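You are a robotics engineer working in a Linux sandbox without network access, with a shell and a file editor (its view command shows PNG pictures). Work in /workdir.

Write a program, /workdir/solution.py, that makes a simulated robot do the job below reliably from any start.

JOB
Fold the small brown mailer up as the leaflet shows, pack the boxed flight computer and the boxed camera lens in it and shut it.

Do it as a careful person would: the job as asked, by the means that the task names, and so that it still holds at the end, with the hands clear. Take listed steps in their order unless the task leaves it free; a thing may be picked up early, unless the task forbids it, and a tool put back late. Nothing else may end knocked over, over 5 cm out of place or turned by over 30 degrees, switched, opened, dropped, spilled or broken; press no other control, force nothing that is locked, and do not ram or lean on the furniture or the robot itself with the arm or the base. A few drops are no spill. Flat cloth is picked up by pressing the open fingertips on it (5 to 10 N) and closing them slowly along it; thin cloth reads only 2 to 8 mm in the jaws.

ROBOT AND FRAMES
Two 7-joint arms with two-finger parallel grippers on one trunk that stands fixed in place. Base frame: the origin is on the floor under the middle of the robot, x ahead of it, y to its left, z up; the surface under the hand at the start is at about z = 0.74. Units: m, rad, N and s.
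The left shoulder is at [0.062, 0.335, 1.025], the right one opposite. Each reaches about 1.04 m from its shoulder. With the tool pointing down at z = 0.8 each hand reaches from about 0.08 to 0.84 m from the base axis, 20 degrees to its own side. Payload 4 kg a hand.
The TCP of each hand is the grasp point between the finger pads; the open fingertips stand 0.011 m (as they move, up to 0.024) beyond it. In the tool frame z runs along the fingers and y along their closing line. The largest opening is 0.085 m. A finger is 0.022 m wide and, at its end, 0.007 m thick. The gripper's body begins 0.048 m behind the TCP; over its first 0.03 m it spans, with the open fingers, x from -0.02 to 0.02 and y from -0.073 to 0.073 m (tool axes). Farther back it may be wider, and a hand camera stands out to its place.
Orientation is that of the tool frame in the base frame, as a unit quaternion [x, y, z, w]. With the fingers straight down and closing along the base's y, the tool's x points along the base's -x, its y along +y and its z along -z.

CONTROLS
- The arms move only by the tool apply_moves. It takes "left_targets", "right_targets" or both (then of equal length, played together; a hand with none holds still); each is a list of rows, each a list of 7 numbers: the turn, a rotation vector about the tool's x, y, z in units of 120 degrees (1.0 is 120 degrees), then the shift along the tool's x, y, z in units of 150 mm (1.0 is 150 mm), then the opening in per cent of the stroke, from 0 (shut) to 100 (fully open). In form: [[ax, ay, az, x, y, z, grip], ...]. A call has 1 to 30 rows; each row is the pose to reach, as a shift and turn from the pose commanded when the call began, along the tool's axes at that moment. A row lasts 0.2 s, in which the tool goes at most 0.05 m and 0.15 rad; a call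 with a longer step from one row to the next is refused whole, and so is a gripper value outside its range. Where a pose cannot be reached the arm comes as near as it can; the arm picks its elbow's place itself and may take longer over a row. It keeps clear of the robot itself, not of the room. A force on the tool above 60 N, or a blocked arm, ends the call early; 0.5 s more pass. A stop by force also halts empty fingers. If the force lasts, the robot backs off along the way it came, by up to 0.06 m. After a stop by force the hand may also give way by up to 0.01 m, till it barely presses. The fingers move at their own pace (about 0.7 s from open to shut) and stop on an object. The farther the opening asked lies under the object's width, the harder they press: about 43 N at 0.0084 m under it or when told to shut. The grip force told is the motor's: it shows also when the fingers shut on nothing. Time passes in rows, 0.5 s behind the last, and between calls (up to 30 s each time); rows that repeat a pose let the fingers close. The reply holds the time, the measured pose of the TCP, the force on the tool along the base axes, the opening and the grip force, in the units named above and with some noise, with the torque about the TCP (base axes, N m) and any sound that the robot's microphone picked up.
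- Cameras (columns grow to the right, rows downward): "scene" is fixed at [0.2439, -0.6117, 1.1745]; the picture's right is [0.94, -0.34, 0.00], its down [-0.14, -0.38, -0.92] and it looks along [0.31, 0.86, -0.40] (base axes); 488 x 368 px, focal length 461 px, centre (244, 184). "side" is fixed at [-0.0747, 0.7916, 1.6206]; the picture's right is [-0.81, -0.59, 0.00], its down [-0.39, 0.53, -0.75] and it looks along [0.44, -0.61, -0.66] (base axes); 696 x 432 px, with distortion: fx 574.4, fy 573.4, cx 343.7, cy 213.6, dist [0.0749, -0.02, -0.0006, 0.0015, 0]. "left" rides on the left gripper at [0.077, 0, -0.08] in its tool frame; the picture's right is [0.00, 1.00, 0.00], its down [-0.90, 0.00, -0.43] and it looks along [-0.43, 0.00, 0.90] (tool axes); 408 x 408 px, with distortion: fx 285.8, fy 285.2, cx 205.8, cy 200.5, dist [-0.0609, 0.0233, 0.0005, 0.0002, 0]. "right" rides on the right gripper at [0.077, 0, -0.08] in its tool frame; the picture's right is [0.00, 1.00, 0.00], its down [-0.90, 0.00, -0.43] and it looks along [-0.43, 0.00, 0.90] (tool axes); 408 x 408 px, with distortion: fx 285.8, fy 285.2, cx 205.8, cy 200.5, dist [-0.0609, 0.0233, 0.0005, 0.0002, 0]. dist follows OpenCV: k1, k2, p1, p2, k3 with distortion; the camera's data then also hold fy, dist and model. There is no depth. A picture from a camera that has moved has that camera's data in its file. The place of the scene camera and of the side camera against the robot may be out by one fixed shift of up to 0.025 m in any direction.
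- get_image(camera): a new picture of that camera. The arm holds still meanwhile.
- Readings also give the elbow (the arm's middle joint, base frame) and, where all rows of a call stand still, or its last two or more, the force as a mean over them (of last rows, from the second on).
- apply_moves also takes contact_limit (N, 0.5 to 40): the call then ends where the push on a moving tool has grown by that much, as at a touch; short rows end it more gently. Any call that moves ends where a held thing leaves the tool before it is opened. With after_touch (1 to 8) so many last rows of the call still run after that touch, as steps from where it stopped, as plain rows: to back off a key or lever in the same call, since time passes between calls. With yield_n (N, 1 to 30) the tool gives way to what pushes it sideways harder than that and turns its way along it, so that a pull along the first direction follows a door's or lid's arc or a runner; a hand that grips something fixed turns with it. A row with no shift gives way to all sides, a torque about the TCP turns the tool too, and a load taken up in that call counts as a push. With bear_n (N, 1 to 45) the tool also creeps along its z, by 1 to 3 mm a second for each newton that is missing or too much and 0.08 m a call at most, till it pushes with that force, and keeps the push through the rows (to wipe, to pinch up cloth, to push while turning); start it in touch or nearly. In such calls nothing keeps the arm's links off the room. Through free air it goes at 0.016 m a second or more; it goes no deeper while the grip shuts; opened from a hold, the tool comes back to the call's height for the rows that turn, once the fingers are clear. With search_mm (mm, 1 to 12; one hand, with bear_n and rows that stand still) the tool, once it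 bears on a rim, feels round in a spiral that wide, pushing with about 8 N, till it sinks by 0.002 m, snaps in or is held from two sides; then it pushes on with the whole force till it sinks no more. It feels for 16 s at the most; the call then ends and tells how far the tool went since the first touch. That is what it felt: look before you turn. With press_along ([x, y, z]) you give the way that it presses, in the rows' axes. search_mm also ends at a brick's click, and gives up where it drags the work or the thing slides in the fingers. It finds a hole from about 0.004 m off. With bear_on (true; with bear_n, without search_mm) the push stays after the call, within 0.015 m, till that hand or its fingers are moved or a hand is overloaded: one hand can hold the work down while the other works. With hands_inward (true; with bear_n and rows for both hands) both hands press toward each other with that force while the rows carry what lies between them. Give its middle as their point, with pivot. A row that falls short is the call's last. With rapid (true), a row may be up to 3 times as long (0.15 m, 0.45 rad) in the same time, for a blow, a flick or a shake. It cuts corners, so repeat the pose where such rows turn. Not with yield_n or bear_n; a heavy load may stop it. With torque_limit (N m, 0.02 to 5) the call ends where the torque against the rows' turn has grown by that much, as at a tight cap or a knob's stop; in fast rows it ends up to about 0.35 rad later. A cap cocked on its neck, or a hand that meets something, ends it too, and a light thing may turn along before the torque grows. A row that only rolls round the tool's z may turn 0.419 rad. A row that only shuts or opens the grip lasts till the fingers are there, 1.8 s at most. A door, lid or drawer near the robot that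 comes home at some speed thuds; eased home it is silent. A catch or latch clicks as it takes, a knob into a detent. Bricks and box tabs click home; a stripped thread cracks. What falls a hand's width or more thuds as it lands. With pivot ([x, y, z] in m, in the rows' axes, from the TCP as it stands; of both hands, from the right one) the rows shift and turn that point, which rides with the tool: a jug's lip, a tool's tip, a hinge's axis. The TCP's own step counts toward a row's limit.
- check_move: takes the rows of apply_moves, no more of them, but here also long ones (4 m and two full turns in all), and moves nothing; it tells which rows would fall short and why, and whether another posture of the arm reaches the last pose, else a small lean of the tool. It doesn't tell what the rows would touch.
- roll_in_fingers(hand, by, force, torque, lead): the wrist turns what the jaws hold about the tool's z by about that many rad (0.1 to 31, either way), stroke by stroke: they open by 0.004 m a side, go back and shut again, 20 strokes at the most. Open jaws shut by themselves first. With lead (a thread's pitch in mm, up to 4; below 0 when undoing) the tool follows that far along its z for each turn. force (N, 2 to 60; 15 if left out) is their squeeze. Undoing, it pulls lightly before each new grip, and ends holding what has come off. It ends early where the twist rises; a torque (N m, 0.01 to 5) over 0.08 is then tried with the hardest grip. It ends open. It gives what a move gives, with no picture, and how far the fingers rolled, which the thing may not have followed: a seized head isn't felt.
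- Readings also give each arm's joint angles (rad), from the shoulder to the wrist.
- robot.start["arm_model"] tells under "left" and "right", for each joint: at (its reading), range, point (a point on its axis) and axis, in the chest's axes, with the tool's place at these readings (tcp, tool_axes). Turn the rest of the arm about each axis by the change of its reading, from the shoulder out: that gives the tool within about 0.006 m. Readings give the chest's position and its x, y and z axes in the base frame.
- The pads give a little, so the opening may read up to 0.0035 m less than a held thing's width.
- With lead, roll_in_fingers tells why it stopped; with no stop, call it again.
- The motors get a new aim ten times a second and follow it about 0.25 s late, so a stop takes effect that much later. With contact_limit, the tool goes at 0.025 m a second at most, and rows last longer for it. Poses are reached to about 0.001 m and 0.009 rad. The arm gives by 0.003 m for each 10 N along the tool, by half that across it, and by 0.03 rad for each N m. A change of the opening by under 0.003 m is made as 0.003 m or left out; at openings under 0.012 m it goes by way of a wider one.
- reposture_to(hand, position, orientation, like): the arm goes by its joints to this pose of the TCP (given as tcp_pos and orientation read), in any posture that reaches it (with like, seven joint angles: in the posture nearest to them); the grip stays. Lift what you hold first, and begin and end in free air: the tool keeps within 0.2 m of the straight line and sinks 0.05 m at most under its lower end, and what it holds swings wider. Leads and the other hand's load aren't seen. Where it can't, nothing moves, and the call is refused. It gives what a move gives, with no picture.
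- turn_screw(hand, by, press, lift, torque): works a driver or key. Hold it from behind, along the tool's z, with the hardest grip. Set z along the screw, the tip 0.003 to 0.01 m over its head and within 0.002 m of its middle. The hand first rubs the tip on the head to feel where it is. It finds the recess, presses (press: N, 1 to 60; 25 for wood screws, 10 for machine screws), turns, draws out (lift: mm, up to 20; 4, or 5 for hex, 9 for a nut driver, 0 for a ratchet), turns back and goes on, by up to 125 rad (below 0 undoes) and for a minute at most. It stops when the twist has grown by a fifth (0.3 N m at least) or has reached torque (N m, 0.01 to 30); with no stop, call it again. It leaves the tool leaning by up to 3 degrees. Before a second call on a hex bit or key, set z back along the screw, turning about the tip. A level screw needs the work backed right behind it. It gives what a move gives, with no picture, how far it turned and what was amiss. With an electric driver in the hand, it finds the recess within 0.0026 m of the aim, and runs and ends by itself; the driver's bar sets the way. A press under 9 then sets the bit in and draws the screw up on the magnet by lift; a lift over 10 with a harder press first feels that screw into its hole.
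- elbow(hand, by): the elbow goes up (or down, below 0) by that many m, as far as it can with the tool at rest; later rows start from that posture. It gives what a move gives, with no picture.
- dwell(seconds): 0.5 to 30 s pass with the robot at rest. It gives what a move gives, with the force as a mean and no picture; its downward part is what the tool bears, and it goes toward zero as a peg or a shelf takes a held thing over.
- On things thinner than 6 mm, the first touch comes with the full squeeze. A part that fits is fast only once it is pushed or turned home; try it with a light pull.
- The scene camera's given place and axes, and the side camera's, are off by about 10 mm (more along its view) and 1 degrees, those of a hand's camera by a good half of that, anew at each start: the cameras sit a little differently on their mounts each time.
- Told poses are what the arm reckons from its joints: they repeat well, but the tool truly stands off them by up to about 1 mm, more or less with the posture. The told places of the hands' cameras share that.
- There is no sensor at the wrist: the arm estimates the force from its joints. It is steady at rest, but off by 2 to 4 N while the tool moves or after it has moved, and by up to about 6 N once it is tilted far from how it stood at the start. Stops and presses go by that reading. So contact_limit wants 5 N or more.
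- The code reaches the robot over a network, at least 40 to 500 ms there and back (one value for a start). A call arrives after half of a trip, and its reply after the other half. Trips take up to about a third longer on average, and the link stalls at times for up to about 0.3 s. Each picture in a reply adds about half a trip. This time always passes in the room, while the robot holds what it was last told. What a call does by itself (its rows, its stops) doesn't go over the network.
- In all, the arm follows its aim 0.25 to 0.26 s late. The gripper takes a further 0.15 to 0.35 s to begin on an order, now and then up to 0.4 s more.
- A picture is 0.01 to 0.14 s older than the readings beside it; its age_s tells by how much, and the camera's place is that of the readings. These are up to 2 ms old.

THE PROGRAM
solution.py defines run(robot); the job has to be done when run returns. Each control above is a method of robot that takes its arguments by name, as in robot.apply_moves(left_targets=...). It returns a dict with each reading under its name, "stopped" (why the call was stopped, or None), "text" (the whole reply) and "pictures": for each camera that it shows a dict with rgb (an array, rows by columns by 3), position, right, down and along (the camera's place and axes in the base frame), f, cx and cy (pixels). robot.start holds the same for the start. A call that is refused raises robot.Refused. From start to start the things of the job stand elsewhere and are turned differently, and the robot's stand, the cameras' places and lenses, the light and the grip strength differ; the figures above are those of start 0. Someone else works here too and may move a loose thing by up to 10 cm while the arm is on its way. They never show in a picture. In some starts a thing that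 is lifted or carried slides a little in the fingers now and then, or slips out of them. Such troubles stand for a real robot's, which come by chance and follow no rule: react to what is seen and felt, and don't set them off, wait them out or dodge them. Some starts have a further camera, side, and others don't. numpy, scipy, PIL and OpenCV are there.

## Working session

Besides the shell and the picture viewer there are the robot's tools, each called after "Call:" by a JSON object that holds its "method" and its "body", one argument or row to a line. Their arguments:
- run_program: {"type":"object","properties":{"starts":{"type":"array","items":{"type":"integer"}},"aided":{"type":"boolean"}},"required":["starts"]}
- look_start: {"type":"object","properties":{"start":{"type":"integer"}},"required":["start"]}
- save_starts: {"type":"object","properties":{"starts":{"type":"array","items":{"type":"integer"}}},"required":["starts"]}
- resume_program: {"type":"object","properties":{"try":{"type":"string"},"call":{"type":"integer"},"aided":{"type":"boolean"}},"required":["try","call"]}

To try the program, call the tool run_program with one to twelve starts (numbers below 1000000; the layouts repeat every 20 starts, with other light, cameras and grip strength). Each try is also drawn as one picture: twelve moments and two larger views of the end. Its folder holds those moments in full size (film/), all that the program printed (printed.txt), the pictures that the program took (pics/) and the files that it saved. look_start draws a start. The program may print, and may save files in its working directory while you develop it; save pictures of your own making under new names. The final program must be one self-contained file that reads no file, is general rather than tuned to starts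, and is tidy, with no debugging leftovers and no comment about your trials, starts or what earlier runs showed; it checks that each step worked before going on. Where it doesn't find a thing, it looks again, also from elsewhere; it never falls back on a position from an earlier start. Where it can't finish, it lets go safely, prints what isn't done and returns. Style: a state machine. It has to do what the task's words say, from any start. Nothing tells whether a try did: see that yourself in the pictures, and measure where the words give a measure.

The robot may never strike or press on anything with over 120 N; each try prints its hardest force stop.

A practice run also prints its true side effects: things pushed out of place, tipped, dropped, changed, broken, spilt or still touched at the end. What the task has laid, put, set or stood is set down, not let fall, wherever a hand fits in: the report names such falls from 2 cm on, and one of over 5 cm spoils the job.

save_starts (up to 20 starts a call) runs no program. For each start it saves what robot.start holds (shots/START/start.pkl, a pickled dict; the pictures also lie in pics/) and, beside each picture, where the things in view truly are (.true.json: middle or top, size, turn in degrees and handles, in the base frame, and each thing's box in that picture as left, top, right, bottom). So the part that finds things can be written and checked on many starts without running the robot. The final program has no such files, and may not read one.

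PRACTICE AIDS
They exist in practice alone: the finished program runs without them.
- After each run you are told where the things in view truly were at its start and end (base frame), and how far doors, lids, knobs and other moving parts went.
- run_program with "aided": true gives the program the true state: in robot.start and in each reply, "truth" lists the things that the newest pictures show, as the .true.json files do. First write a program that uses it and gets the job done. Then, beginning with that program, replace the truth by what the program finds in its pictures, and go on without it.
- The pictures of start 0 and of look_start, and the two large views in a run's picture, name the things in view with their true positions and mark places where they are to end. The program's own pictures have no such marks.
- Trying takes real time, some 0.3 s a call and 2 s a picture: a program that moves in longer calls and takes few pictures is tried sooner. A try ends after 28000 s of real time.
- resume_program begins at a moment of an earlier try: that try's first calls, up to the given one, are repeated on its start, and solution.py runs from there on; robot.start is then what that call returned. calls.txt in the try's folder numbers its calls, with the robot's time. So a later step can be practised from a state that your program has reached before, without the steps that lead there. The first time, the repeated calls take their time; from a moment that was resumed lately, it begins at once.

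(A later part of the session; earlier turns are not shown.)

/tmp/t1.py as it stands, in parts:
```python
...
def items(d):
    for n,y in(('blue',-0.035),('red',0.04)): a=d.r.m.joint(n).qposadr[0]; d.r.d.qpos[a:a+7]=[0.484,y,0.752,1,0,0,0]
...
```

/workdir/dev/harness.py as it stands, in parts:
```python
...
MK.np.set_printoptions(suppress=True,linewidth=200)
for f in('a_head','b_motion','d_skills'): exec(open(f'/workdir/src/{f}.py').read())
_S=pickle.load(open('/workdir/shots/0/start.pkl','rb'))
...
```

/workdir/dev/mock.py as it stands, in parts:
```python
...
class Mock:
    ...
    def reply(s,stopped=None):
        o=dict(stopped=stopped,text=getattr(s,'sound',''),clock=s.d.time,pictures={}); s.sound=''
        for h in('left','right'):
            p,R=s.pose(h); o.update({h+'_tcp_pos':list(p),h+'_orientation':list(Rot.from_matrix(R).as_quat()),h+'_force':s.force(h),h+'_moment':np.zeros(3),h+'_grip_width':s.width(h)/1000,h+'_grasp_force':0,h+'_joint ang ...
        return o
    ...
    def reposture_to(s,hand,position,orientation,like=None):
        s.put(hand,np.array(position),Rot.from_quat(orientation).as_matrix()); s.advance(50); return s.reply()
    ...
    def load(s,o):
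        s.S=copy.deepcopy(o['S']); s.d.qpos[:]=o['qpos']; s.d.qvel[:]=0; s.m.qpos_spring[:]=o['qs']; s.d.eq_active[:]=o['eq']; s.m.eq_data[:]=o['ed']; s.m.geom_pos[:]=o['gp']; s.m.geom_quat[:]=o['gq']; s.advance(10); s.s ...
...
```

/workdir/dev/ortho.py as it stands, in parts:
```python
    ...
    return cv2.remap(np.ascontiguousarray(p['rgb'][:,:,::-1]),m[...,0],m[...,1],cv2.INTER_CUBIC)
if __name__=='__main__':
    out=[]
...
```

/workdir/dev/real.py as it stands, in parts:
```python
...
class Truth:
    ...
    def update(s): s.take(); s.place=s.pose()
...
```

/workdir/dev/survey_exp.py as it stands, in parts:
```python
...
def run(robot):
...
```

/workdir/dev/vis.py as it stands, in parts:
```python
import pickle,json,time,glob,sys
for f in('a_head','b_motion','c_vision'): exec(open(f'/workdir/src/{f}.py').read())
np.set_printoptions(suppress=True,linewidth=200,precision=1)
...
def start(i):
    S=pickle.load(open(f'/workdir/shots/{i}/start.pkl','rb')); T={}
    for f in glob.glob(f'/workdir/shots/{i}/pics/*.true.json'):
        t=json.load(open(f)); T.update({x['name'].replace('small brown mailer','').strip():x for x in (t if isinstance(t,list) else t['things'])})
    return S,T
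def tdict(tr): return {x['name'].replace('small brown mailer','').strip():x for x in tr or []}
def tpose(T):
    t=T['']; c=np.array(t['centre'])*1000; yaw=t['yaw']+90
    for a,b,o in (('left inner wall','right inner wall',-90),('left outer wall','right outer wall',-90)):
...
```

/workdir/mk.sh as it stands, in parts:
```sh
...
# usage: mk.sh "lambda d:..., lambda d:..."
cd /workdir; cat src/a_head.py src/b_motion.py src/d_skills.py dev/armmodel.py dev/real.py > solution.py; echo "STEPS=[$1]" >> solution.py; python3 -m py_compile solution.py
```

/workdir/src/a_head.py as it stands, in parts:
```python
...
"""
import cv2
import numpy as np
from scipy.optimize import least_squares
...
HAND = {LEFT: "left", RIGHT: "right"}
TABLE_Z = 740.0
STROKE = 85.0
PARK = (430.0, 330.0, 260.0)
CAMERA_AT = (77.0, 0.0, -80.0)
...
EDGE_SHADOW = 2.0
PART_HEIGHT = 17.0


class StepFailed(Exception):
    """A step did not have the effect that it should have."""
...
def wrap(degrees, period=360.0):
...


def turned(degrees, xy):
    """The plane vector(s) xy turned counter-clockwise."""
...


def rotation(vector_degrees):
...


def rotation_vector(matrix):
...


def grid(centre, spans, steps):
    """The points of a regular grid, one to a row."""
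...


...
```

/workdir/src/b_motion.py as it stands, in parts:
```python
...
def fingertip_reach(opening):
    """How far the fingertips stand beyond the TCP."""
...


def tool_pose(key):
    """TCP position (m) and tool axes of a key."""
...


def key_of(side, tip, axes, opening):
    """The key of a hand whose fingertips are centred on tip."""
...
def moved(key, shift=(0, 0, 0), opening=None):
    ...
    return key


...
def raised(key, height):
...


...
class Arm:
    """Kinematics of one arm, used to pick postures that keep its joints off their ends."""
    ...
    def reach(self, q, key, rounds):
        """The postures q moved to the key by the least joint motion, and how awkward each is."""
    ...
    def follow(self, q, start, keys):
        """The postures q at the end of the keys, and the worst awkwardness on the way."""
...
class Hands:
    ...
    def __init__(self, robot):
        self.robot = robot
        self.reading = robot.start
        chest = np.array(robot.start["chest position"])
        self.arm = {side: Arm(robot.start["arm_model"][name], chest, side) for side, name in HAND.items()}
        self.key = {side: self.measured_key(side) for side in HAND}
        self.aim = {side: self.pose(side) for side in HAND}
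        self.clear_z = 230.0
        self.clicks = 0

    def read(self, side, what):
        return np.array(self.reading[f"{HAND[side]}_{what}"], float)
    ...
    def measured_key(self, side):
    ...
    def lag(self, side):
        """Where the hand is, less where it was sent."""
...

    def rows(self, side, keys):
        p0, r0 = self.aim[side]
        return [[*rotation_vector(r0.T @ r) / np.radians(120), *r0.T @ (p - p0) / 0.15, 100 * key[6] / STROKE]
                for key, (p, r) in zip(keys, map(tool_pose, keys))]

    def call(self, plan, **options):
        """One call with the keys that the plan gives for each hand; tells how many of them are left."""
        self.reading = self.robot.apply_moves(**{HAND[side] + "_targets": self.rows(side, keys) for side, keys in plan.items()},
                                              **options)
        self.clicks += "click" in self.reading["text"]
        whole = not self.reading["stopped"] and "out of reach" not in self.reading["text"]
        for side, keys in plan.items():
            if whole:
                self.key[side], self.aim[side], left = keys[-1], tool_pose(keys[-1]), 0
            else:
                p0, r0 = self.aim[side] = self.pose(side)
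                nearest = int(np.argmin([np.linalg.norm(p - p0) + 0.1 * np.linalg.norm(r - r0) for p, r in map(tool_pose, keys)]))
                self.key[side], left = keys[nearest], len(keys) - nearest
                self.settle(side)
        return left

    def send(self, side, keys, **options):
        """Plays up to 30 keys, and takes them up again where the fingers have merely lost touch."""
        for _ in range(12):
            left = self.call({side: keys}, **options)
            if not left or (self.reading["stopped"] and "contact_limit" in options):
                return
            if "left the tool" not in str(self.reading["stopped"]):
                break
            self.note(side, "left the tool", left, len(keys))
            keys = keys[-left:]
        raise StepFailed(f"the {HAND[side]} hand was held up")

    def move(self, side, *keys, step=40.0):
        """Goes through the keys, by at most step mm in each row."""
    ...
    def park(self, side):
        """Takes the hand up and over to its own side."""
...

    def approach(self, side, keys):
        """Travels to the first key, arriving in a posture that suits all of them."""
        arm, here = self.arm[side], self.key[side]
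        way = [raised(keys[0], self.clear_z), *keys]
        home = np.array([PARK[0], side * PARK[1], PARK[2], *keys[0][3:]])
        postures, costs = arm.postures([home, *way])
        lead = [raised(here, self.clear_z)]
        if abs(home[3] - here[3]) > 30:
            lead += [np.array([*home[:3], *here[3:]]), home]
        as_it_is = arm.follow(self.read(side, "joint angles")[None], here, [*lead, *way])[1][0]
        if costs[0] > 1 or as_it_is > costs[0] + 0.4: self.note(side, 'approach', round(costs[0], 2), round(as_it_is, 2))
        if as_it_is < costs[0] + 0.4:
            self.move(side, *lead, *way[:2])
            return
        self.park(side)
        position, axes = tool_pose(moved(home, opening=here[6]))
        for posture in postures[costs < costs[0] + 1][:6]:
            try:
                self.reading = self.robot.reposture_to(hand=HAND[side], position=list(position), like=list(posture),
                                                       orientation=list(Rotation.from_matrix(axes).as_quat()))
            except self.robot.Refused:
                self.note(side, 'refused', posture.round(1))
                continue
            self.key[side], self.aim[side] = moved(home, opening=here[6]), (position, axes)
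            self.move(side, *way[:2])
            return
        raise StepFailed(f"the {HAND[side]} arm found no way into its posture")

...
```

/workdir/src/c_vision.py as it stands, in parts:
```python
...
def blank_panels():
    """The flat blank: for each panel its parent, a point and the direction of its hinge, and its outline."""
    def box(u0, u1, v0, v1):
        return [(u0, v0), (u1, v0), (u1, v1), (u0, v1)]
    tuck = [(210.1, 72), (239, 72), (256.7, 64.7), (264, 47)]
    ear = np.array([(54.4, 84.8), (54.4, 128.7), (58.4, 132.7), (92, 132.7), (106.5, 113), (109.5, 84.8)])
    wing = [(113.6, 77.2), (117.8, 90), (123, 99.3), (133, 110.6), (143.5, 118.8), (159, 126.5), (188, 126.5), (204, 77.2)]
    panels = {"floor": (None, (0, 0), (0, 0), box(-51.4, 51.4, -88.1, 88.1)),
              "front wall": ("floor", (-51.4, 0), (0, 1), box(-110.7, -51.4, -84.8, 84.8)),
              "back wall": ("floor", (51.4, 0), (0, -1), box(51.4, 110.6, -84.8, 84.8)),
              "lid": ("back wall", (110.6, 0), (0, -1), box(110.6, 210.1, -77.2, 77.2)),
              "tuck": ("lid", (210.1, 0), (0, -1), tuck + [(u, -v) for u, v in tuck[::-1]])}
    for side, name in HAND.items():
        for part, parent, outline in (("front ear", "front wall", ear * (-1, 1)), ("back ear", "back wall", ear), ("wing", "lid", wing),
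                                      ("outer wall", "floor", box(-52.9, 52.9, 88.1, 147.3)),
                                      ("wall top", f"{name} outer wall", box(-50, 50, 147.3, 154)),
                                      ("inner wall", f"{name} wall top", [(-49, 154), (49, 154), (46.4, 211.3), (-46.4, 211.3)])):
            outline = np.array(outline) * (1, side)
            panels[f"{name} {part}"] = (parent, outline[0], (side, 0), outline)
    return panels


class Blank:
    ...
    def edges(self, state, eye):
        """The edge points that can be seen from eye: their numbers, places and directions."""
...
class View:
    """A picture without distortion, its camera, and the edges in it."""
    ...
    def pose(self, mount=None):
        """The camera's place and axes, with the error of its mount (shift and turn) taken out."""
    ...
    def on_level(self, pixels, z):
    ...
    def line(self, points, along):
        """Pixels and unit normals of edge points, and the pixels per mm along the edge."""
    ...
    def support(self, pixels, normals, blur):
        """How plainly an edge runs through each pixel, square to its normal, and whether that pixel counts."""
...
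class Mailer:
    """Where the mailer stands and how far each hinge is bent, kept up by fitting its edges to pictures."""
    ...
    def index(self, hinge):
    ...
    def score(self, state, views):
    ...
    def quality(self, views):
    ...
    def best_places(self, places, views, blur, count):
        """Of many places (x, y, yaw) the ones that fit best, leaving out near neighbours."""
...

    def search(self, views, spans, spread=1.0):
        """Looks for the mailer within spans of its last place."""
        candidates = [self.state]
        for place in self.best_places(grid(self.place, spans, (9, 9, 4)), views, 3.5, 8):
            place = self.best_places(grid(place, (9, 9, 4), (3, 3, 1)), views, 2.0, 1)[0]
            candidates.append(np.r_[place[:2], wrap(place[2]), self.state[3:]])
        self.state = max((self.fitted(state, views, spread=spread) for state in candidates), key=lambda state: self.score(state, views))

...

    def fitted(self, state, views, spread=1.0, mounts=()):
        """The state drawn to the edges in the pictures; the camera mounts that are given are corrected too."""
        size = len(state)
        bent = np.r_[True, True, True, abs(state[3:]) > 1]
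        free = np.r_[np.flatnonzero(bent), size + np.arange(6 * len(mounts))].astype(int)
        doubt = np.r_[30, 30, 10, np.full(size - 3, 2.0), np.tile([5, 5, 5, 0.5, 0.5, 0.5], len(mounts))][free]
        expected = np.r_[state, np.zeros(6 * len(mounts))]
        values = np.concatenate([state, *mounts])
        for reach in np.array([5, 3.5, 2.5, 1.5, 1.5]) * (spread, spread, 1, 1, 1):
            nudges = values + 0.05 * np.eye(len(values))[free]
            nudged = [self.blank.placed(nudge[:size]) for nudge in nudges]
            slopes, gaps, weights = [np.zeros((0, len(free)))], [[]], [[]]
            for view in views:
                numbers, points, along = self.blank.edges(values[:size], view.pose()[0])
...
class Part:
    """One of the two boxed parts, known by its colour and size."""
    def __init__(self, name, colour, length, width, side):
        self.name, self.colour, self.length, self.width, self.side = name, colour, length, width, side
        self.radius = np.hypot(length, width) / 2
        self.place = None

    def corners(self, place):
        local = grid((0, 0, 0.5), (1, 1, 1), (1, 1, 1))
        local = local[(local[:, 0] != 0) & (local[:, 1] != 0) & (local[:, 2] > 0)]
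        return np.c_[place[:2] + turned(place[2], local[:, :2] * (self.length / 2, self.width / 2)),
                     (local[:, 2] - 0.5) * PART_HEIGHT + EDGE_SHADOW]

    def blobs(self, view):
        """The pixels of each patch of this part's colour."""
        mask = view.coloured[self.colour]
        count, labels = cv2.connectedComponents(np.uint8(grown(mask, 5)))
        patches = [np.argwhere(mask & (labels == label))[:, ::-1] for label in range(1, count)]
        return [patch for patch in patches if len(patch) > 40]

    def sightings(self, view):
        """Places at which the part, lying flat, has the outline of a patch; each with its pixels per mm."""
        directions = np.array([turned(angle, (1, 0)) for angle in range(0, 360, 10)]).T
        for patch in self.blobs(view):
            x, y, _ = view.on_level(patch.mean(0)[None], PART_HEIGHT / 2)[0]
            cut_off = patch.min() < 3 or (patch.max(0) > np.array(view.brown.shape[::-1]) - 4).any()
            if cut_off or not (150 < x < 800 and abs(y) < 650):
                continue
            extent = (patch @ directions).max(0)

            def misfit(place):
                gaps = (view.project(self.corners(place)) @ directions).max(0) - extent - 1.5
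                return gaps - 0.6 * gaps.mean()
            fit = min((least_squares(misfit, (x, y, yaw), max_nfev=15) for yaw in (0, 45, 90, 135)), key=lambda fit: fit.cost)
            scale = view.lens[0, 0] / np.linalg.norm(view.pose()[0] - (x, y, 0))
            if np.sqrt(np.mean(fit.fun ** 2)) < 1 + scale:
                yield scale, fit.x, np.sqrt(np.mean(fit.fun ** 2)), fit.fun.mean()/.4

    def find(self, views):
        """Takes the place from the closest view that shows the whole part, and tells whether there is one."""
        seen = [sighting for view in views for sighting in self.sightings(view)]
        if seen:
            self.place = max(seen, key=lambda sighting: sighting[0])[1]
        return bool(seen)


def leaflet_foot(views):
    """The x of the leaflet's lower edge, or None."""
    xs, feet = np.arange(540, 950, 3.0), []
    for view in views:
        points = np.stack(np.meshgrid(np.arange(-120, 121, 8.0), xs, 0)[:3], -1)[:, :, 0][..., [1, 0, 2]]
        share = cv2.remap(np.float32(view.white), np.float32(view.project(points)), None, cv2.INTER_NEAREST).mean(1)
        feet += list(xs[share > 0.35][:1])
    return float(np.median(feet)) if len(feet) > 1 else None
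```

```bash
cd /workdir; mkdir -p old; cp -r src old/src_1; python3 - <<'E'
s=open('src/a_head.py').read()
s=s.replace("import cv2\n","from enum import Enum\n\nimport cv2\n").replace("PARK = (430.0, 330.0, 260.0)","PARK = (430.0, 310.0, 270.0)")
s=s.replace("PART_HEIGHT = 17.0","PART_HEIGHT = 17.0\nSET_TIME = 8.0\nATTEMPTS = 4")
open('src/a_head.py','w').write(s)

s=open('src/b_motion.py').read()
s=s.replace("        self.clicks = 0\n","        self.clicks = 0\n        self.carrying = False\n")
s=s.replace('''            if "left the tool" not in str(self.reading["stopped"]):
                break
            self.note(side, "left the tool", left, len(keys))
            keys = keys[-left:]
        raise StepFailed(f"the {HAND[side]} hand was held up")
''','''            if self.carrying or "left the tool" not in str(self.reading["stopped"]):
                break
            keys = keys[-left:]
        raise StepFailed(f"the {HAND[side]} hand was held up ({self.reading['stopped'] or 'out of reach'})")
''')
s=s.replace('''    def rows(self, side, keys):''','''    def reckon_anew(self, side):
        """Starts afresh from the hand's measured pose."""
        self.key[side], self.aim[side] = self.measured_key(side), self.pose(side)

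    def rows(self, side, keys):''')
a=s.index("    def approach(self")
s=s[:a]+'''    def reposture(self, side, key, postures):
        """Goes by the joints to the key, in the first of the postures that the arm can get into."""
        position, axes = tool_pose(key)
        for posture in postures:
            try:
                self.reading = self.robot.reposture_to(hand=HAND[side], position=list(position), like=list(posture),
                                                       orientation=list(Rotation.from_matrix(axes).as_quat()))
            except self.robot.Refused:
                self.note(side, 'refused', posture.round(1))  # dev
                continue
            self.key[side], self.aim[side] = key, (position, axes)
            return
        raise StepFailed(f"the {HAND[side]} arm found no way into its posture")

    def approach(self, side, keys, slack=0.4):
        """Travels to the first key, arriving in a posture that suits all of them to within slack."""
        arm, here = self.arm[side], self.key[side]
        way = [raised(keys[0], self.clear_z), *keys]
        home = np.array([PARK[0], side * PARK[1], PARK[2], *keys[0][3:]])
        lead = [raised(here, self.clear_z)]
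        if abs(home[3] - here[3]) > 30:
            lead += [np.array([*home[:3], *here[3:]]), home]
        as_it_is = arm.follow(self.read(side, "joint angles")[None], here, [*lead, *way])[1][0]
        if as_it_is > slack:
            postures, costs = arm.postures([home, *way])
            if min(costs[0], as_it_is) > 1.6: self.note(side, 'awkward', round(costs[0], 2), round(as_it_is, 2))  # dev
            if as_it_is > costs[0] + slack:
                self.park(side)
                self.reposture(side, moved(home, opening=here[6]), postures[costs < costs[0] + 1][:6])
                lead = []
        self.move(side, *lead, *way[:2])
        askew = np.linalg.norm(rotation_vector(self.pose(side)[1].T @ self.aim[side][1])) > 0.02
        if askew or np.linalg.norm(self.lag(side)) > 0.8:
            self.note(side, 'lag', askew, self.lag(side).round(1))  # dev
            self.aim[side] = self.pose(side) if askew else (self.pose(side)[0], self.aim[side][1])
            self.move(side, keys[0])
'''+'''
    def note(self, *what): pass  # dev


'''
open('src/b_motion.py','w').write(s)

s=open('src/c_vision.py').read()
a=s.index("    def search(self"); b=s.index("    def fitted(")
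s=s[:a]+'''    def search(self, views, spans, count=3, spread=1.0):
        """Looks for the mailer within spans of its last place."""
        candidates = [self.state]
        for place in self.best_places(grid(self.place, spans, (9, 9, 4)), views, 3.5, count):
            place = self.best_places(grid(place, (9, 9, 4), (3, 3, 1)), views, 2.0, 1)[0]
            candidates.append(np.r_[place[:2], wrap(place[2]), self.state[3:]])
        self.state = max((self.fitted(state, views, spread) for state in candidates), key=lambda state: self.score(state, views))

    def find_angle(self, hinge, views, low, high):
        trials = np.tile(self.state, (int((high - low) / 2) + 1, 1))
        trials[:, self.index(hinge)] = np.linspace(low, high, len(trials))
        self.state = max([self.state, *trials], key=lambda state: self.score(state, views))

    def track(self, views, hinges):
        """Follows the mailer to its new place; hinges are the ones that were worked on, with the range they should be in."""
        before = {hinge: self[hinge] for hinge in hinges}
        for hinge, limits in hinges.items():
            self[hinge] = np.mean(limits)
        self.search(views, (110, 110, 32))
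        for _ in range(2 if hinges else 0):
            for hinge, (low, high) in hinges.items():
                self.find_angle(hinge, views, min(before[hinge], low) - 10, high + 20)
            self.state = self.fitted(self.state, views)

    def swing_onto(self, view):
        """Corrects the aim of a camera that is far off, so that its picture shows the mailer where it is."""
        _, points, along = self.blank.edges(self.state, view.pose()[0])
        pixels, normals, _ = view.line(points[::4], along[::4])
        shifts = grid((0, 0), (60, 60), (2, 2))
        right, down = shifts[view.support(pixels + shifts[:, None], normals, 3.0)[0].sum(1).argmax()]
        view.mount[3:5] += np.degrees(np.array([-down, right]) / view.lens[0, 0])

'''+s[b:]
s=s.replace("np.tile([5, 5, 5, 0.5, 0.5, 0.5]","np.tile([8, 8, 8, 1, 1, 1]")
a=s.index("    def corners(self"); b=s.index("    def blobs(")
s=s[:a]+'''    def corners(self, place):
        rim = place[:2] + turned(place[2], np.array([(1, 1), (1, -1), (-1, -1), (-1, 1)]) * (self.length / 2, self.width / 2))
        return np.array([(x, y, z + EDGE_SHADOW) for x, y in rim for z in (0, PART_HEIGHT)])

'''+s[b:]
s=s.replace("def blobs(","def patches(").replace("self.blobs(","self.patches(")
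s=s.replace("yield scale, fit.x, np.sqrt(np.mean(fit.fun ** 2)), fit.fun.mean()/.4","yield scale, fit.x").replace("< 1 + scale:","< 0.8 + scale:")
s=s.replace("        self.place = None\n","        self.place = None\n        self.packed = False\n")
s=s.replace('''        return bool(seen)
''','''        return bool(seen)

    def shows_in(self, mailer, view):
        """Whether the part is seen lying on the floor of the folded mailer."""
        for patch in self.patches(view):
            u, v = turned(-mailer.place[2], view.on_level(patch, PART_HEIGHT + 4)[:, :2] - mailer.place[:2]).T
            covered = len(patch) * (np.linalg.norm(view.pose()[0] - (*mailer.place[:2], 0)) / view.lens[0, 0]) ** 2
            if ((abs(u) < 58) & (abs(v) < 86)).mean() > 0.95 and covered > 0.25 * self.length * self.width:
                return True
        return False
''')
s=s.replace('''        points = np.stack(np.meshgrid(np.arange(-120, 121, 8.0), xs, 0)[:3], -1)[:, :, 0][..., [1, 0, 2]]
''','').replace('''    xs, feet = np.arange(540, 950, 3.0), []
''','''    xs, feet = np.arange(540, 950, 3.0), []
    points = np.array([[(x, y, 0) for y in range(-120, 121, 8)] for x in xs])
''')
open('src/c_vision.py','w').write(s.rstrip()+'\n\n\n')
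E
cat > /tmp/v8.py <<'E'
exec(open('/workdir/dev/vis.py').read())
np.set_printoptions(precision=2)
P=[Part('boxed flight computer','blue',72,52,1),Part('boxed camera lens','red',56,46,-1)]
for i in (3,7,9,12,14,18):
    D=pickle.load(open(f'/workdir/runs/041_start{i}/views.pkl','rb')); T={}
    for d in D: T.update(tdict(d[3]))
    tr=tpose(T); t0=time.time()
    M={c:np.zeros(6) for c in('left','right','scene')}
    V={(c,t):View(c,p,M[c]) for c,t,p,_ in D}
    U=[v for (c,t),v in V.items() if t in('p180','n180','n0','p0')]; sc=V['scene','end']
    m=Mailer(); m.state[:3]=(430,0,0); m.search([V['left','p180'],V['right','p0']],(180,270,180),6,1.5); a=m.place-tr
    for sp in (2,1): m.state=m.fitted(m.state,U,sp,list(M.values())[:2])
    m.swing_onto(sc)
    for sp in (2,1): m.state=m.fitted(m.state,U+[sc],sp,list(M.values()))
    t1=time.time(); m.track([U[0],U[-1],sc],{'back wall':(30,60)})
    print(i,a,m.place-tr,m['back wall'].round(1),[round(float(m.quality([v])),2) for v in U+[sc]],M['scene'],f'{t1-t0:.1f}s {time.time()-t1:.1f}s',[(p.find([sc]),p.place[:2]-np.array(T[p.name]['centre'][:2])*1000) for p in P],leaflet_foot(U))
E
python3 /tmp/v8.py
```

```text
3 [  2.8  -11.41   1.5 ] [-1.33 -0.97 -0.35] 0.0 [0.55, 0.57, 0.55, 0.54, 0.55, 0.54, 0.53, 0.58, 0.51] [ 7.77  5.88  7.55  1.39 -0.64 -0.41] 7.7s 1.5s [(True, array([ 1.14, -2.53])), (True, array([-2.71, -2.1 ]))] 702.0
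7 [-1.8   2.02  1.18] [-1.23 -1.11  0.14] 0.0 [0.54, 0.51, 0.52, 0.55, 0.53, 0.54, 0.56, 0.54, 0.58] [-2.19 19.54  7.25  1.72 -0.65  0.98] 7.3s 1.4s [(True, array([-1.58,  0.91])), (True, array([-2.37,  3.07]))] 651.0
9 [ 0.2  -4.57  0.09] [-0.38  0.8  -0.15] 0.0 [0.56, 0.59, 0.55, 0.58, 0.6, 0.52, 0.52, 0.62, 0.53] [-5.62 17.41 -4.05 -0.05  0.47 -0.48] 7.5s 1.5s [(True, array([-0.89,  1.19])), (True, array([-0.06,  9.89]))] 705.0
12 [ 1.39 -3.49  1.58] [-0.1   1.08  0.06] 0.0 [0.52, 0.55, 0.59, 0.59, 0.57, 0.53, 0.48, 0.55, 0.61] [-4.71 16.91 -5.35 -0.39  0.36 -0.25] 7.9s 1.6s [(True, array([-4.04,  0.66])), (True, array([-0.47, -1.2 ]))] 705.0
14 [7.   3.04 1.57] [-0.84  1.79  0.48] 0.0 [0.6, 0.55, 0.54, 0.61, 0.62, 0.55, 0.44, 0.62, 0.54] [-0.45  3.    0.55  0.48 -0.13  0.82] 8.2s 1.8s [(True, array([0.19, 2.72])), (True, array([-1.99,  6.9 ]))] 756.0
18 [-5.14  2.21  0.68] [ 0.5  -1.37 -0.21] 0.0 [0.56, 0.53, 0.5, 0.57, 0.53, 0.55, 0.58, 0.53, 0.49] [-1.83 13.07  3.97  1.46  0.18 -0.51] 8.5s 1.5s [(True, array([-1.3 ,  1.02])), (True, array([ 0.93, 12.72]))] 705.0
```

```bash
cd /workdir; cat > dev/stub.py <<'E'
"""Kinematic stub: flow, row limits and arm costs, with faked vision."""
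import sys,pickle,time,json,glob
for f in('a_head','b_motion','c_vision','d_skills','e_job'): exec(open(f'/workdir/src/{f}.py').read())
np.set_printoptions(suppress=True,linewidth=200,precision=2)
class Stub:
    class Refused(Exception): pass
    def __init__(s,i):
        S=s.S=pickle.load(open(f'/workdir/shots/{i}/start.pkl','rb')); s.t=0; s.calls=0; s.rep=0
        s.arm={h:Arm(S['arm_model'][h],np.array(S['chest position']),sd) for sd,h in HAND.items()}
        s.p={h:(np.array(S[h+'_tcp_pos']),Rotation.from_quat(S[h+'_orientation']).as_matrix()) for h in s.arm}
        s.q={h:np.array(S[h+'_joint angles']) for h in s.arm}; s.w={h:.085 for h in s.arm}; s.worst={}; s.start={**S,**s.reply()}; s.floor={h:0 for h in s.arm}
    def reply(s,stopped=None,text=''):
        o=dict(stopped=stopped,text=text,clock=round(s.t)); s.calls+=1
        for h in s.arm: o.update({h+'_tcp_pos':s.p[h][0],h+'_orientation':Rotation.from_matrix(s.p[h][1]).as_quat(),h+'_grip_width':s.w[h],h+'_joint angles':s.q[h],h+'_force':np.zeros(3)})
        return o
    def apply_moves(s,**k):
        for h in s.arm:
            rows=k.get(h+'_targets')
            if not rows: continue
            assert len(rows)<=30; p0,R0=s.p[h]
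            if 'contact_limit' in k and k['contact_limit']<10: rows=rows[:max(1,len(rows)//2)]
            for r in np.array(rows):
                p,R=p0+R0@r[3:6]*.15,R0@rotation(r[:3]*120)
                assert np.linalg.norm(p-s.p[h][0])<=.05 and np.linalg.norm(rotation_vector(R.T@s.p[h][1]))<=.15 and 0<=r[6]<=100,(h,r,p-s.p[h][0],rotation_vector(R.T@s.p[h][1]))
                s.p[h]=p,R; w=r[6]*.00085; s.w[h]=w if w>0 else .008
                if h=='left' and abs(w-.046)<1e-4 or h=='right' and abs(w-.040)<1e-4: s.w[h]=w+.005
                key=key_of(1,1000*p+R[:,2]*fingertip_reach(0)-[0,0,TABLE_Z],R,0)
                q,c=s.arm[h].reach(s.q[h][None],key,3); s.q[h]=q[0]; s.t+=.2
                if c[0]>s.worst.get(h,(0,))[0]: s.worst[h]=(round(float(c[0]),2),q[0].round(1).tolist(),key[:6].round().tolist())
        s.t+=.6
        return s.reply('touch' if k.get('contact_limit',10)<10 else None,'click' if k.get('bear_n')==28 else '')
    def dwell(s,seconds): s.t+=seconds; return s.reply()
    def reposture_to(s,hand,position,like,orientation):
        s.q[hand]=np.array(like); s.p[hand]=np.array(position),Rotation.from_quat(orientation).as_matrix(); s.t+=8; s.rep+=1; return s.reply()
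class Flow(Job):
    def __init__(s,i,foot):
        super().__init__(Stub(i)); s.f=foot; s.T={}; s.pics=0
        for f in glob.glob(f'/workdir/shots/{i}/pics/*.true.json'):
            t=json.load(open(f)); s.T.update({x['name']:x for x in (t if isinstance(t,list) else t['things'])})
        s.hands.note=lambda sd,*a: print('    ',s.step.name,HAND[sd],*a)
        for p in s.parts: p.find=lambda v:True; p.shows_in=lambda m,v:True
    def view(s,c): s.pics+=1
    def survey(s):
        for side in HAND: s.hands.park(side)
        s.mailer.state[:2]=WORK_AREA; s.views_from_round_about(WORK_AREA); s.foot=s.f
        g=lambda t,o=0:np.array([t['centre'][0]*1000,t['centre'][1]*1000,wrap(t['yaw']+o)])
        s.mailer.state[:3]=g(s.T['small brown mailer'],90)
        for p in s.parts: p.place=g(s.T[p.name])
    def slide(s,c): s.pending=c; super().slide(c)
    def look(s,hinges=None,views=None):
        s.pics+=3
        if getattr(s,'pending',None) is not None and s.hands.key[1][2]>200: s.mailer.state[:3]+=s.pending*.9; s.pending=None; s.out.append('slide')
        for h,l in (hinges or {}).items(): s.mailer[h]=np.mean(l)
    def set_down(s,p,spot): s.out.append(f'{p.colour}{p.place[:2].round()}>{spot.round()}'); super().set_down(p,spot)
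    def seen(s,*a): pass
    def log(s,*a): pass
    def stage(s):
        w={h:v for h,v in s.robot.worst.items() if v[0]>1.7}
        if w: print('   before',s.step.name,w)
        s.robot.worst={}
FEET=[750,750,750,700,800,750,700,650,650,700,650,650,700,650,750,650,750,700,700,650]
if __name__=='__main__':
  for i in map(int,sys.argv[1:]):
    t=time.time(); f=Flow(i,FEET[i]+3); f.out=[]; f.run(); f.stage(); print(i,FEET[i],f.mailer.place,*f.out,'t',round(f.robot.t),'calls',f.robot.calls,'rep',f.robot.rep,'pics',f.pics,f'cpu {time.time()-t:.0f}')
E
(python3 dev/stub.py 0 7 9 4 > /tmp/o1 2>&1 & python3 dev/stub.py 6 14 18 19 > /tmp/o2 2>&1; wait); cut -c1-250 /tmp/o1 /tmp/o2
```

```text
   before RAISE_LID {'right': (2.9, [-0.1, 0.2, -0.2, 1.7, 0.0, 1.2, 3.0], [430.0, -310.0, 257.0, -180.0, 0.0, 0.0])}
     RAISE_LID right awkward 44.81 52.52
   before FRONT_WALL {'right': (13.48, [0.5, 1.2, 1.4, 0.0, -1.4, 2.0, -2.1], [655.0, 6.0, 220.0, -89.0, 4.0, 0.0])}
   before PACK_COMPUTER {'right': (1.84, [0.5, -0.3, 0.3, 2.4, 0.7, 0.4, 2.3], [430.0, -310.0, 270.0, -180.0, -42.0, -0.0]), 'left': (1.82, [0.5, -0.3, 0.3, 2.4, 0.7, 0.4, 2.3], [430.0, 310.0, 270.0, -180.0, -42.0, -0.0])}
   before RIGHT_WING {'right': (2.32, [0.1, -0.3, -0.0, 2.4, 0.2, 0.4, 2.9], [430.0, -310.0, 270.0, -180.0, -38.0, -0.0])}
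     SHUT right awkward 1.6 10.73
The mailer is folded, packed and shut.
0 750 [474.02   0.12   0.12] red[ 509. -201.]>[ 583. -280.] slide slide slide t 944 calls 325 rep 24 pics 109 cpu 7
   before RIGHT_EARS {'left': (2.04, [1.2, 0.7, 0.5, 2.2, 2.4, 0.0, -0.0], [465.0, 81.0, 33.0, -180.0, -28.0, 0.0])}
   before PACK_COMPUTER {'right': (5.96, [1.7, 0.4, 0.9, 2.3, 1.3, 0.3, 1.0], [429.0, -84.0, 164.0, -180.0, -42.0, 0.0]), 'left': (2.55, [1.7, 0.4, 0.9, 2.3, 1.3, 0.3, 1.0], [429.0, 85.0, 164.0, -180.0, -42.0, 0.0])}
   before LEFT_WING {'right': (2.29, [-1.1, 0.6, -1.4, 2.5, 1.1, 0.5, 1.9], [363.0, -263.0, 106.0, -182.0, -15.0, -16.0])}
The mailer is folded, packed and shut.
7 650 [446.86   0.44  -0.1 ] slide slide t 904 calls 308 rep 26 pics 99 cpu 7
     RAISE_LID right awkward 2.04 2.24
   before FRONT_WALL {'left': (4.67, [-0.7, 0.7, -0.9, 2.5, 2.0, 0.6, 1.2], [374.0, 350.0, 9.0, -178.0, -15.0, -1.0]), 'right': (6.17, [-1.8, 0.0, -1.7, 2.1, 0.1, 0.8, 3.0], [394.0, -360.0, 227.0, -188.0, -15.0, 2.0])}
   before PACK_COMPUTER {'right': (1.84, [0.5, -0.3, 0.3, 2.4, 0.7, 0.4, 2.3], [430.0, -310.0, 270.0, -180.0, -42.0, -0.0]), 'left': (1.82, [0.6, -0.3, 0.3, 2.4, 0.8, 0.4, 2.3], [430.0, 310.0, 270.0, -180.0, -42.0, -0.0])}
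     PACK_COMPUTER left awkward 4.24 18.89
   before PACK_LENS {'left': (4.46, [-0.7, 0.8, -1.0, 2.5, 1.9, 0.7, 1.3], [374.0, 350.0, 7.0, -178.0, -15.0, -1.0])}
     PACK_LENS right awkward 2.19 27.89
   before LEFT_WING {'right': (2.22, [-0.7, 0.8, -0.9, 2.5, 1.9, 0.6, 1.2], [393.0, -360.0, 8.0, -188.0, -15.0, 2.0])}
The mailer is folded, packed and shut.
9 700 [470.5   -0.     0.13] blue[465. 260.]>[373. 350.] red[ 397. -323.]>[ 393. -360.] slide slide slide slide slide t 1017 calls 355 rep 25 pics 125 cpu 8
   before RAISE_LID {'left': (6.83, [0.1, 0.2, 0.1, 1.7, -0.0, 1.2, 3.1], [430.0, 310.0, 257.0, -180.0, -0.0, -0.0])}
     RAISE_LID right awkward 36.64 42.99
   before FRONT_WALL {'right': (15.25, [0.5, 1.2, 1.4, 0.0, -1.4, 2.0, -2.1], [655.0, 8.0, 220.0, -88.0, 4.0, 0.0])}
   before PACK_COMPUTER {'right': (1.86, [0.5, -0.3, 0.3, 2.4, 0.7, 0.3, 2.3], [430.0, -310.0, 270.0, -180.0, -42.0, -0.0]), 'left': (1.82, [0.5, -0.3, 0.3, 2.4, 0.7, 0.4, 2.3], [430.0, 310.0, 270.0, -180.0, -42.0, -0.0])}
The mailer is folded, packed and shut.
4 800 [474.04  -0.17   0.25] blue[512. 182.]>[593. 280.] slide slide slide t 956 calls 327 rep 26 pics 109 cpu 7
   before PACK_COMPUTER {'right': (1.84, [0.6, -0.3, 0.3, 2.4, 0.7, 0.4, 2.3], [430.0, -310.0, 270.0, -180.0, -42.0, -0.0]), 'left': (1.83, [0.6, -0.3, 0.3, 2.4, 0.8, 0.4, 2.3], [430.0, 310.0, 270.0, -180.0, -42.0, -0.0])}
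     PACK_COMPUTER left awkward 2.0 16.34
   before PACK_LENS {'left': (2.03, [-0.8, 0.9, -1.1, 2.5, 1.8, 0.7, 1.9], [389.0, 304.0, 7.0, -208.0, -13.0, 7.0])}
The mailer is folded, packed and shut.
6 700 [470.53   0.01   0.08] slide slide slide t 903 calls 311 rep 23 pics 105 cpu 7
     RAISE_LID right awkward 46.6 54.28
   before FRONT_WALL {'right': (12.4, [0.5, 1.2, 1.4, 0.0, -1.4, 2.0, -2.1], [655.0, 4.0, 220.0, -89.0, 4.0, 0.0])}
   before PACK_COMPUTER {'right': (1.85, [0.5, -0.3, 0.3, 2.4, 0.7, 0.3, 2.3], [430.0, -310.0, 270.0, -180.0, -42.0, -0.0]), 'left': (1.83, [0.5, -0.3, 0.3, 2.4, 0.7, 0.4, 2.3], [430.0, 310.0, 270.0, -180.0, -42.0, -0.0])}
     SHUT right awkward 1.6 10.66
The mailer is folded, packed and shut.
14 750 [474.01  -0.01   0.1 ] blue[493. 305.]>[583. 310.] red[ 526. -313.]>[ 583. -330.] slide slide slide slide t 982 calls 342 rep 24 pics 119 cpu 8
   before PACK_COMPUTER {'right': (1.84, [0.5, -0.3, 0.3, 2.4, 0.7, 0.4, 2.3], [430.0, -310.0, 270.0, -180.0, -42.0, -0.0]), 'left': (1.82, [0.6, -0.3, 0.3, 2.4, 0.8, 0.4, 2.3], [430.0, 310.0, 270.0, -180.0, -42.0, -0.0])}
   before LEFT_WING {'right': (1.77, [-1.2, 0.7, -1.5, 2.4, 1.1, 0.6, 2.0], [373.0, -290.0, 106.0, -182.0, -15.0, -16.0])}
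The mailer is folded, packed and shut.
18 700 [470.5    0.     0.13] red[ 469. -253.]>[ 373. -290.] slide slide slide slide t 962 calls 332 rep 24 pics 115 cpu 7
   before RAISE_LID {'left': (6.85, [0.1, 0.2, 0.1, 1.7, -0.0, 1.2, 3.1], [430.0, 310.0, 257.0, -180.0, -0.0, 0.0]), 'right': (1.78, [0.8, 0.2, 0.9, 1.8, -0.2, 1.2, -3.0], [430.0, -310.0, 257.0, -180.0, -0.0, -0.0])}
   before FRONT_WALL {'left': (11.94, [0.2, 0.6, -0.2, 2.5, 2.0, 0.4, 0.3], [344.0, 290.0, 9.0, -153.0, -13.0, -7.0])}
   before RIGHT_EARS {'left': (2.04, [1.2, 0.7, 0.5, 2.2, 2.4, 0.0, -0.0], [465.0, 80.0, 33.0, -180.0, -28.0, 0.0])}
   before PACK_COMPUTER {'right': (5.49, [1.7, 0.4, 0.9, 2.3, 1.3, 0.3, 1.0], [429.0, -85.0, 164.0, -180.0, -42.0, 0.0]), 'left': (3.12, [1.7, 0.4, 0.9, 2.3, 1.3, 0.3, 1.0], [429.0, 84.0, 164.0, -180.0, -42.0, 0.0])}
     PACK_COMPUTER left awkward 6.31 179.09
   before PACK_LENS {'left': (6.33, [-0.5, 1.3, -1.5, 2.5, 1.6, 1.5, 0.6], [345.0, 291.0, 0.0, -153.0, -13.0, -7.0])}
The mailer is folded, packed and shut.
19 650 [446.75  -0.85  -0.21] blue[392. 202.]>[343. 290.] slide slide t 944 calls 322 rep 26 pics 103 cpu 7
```

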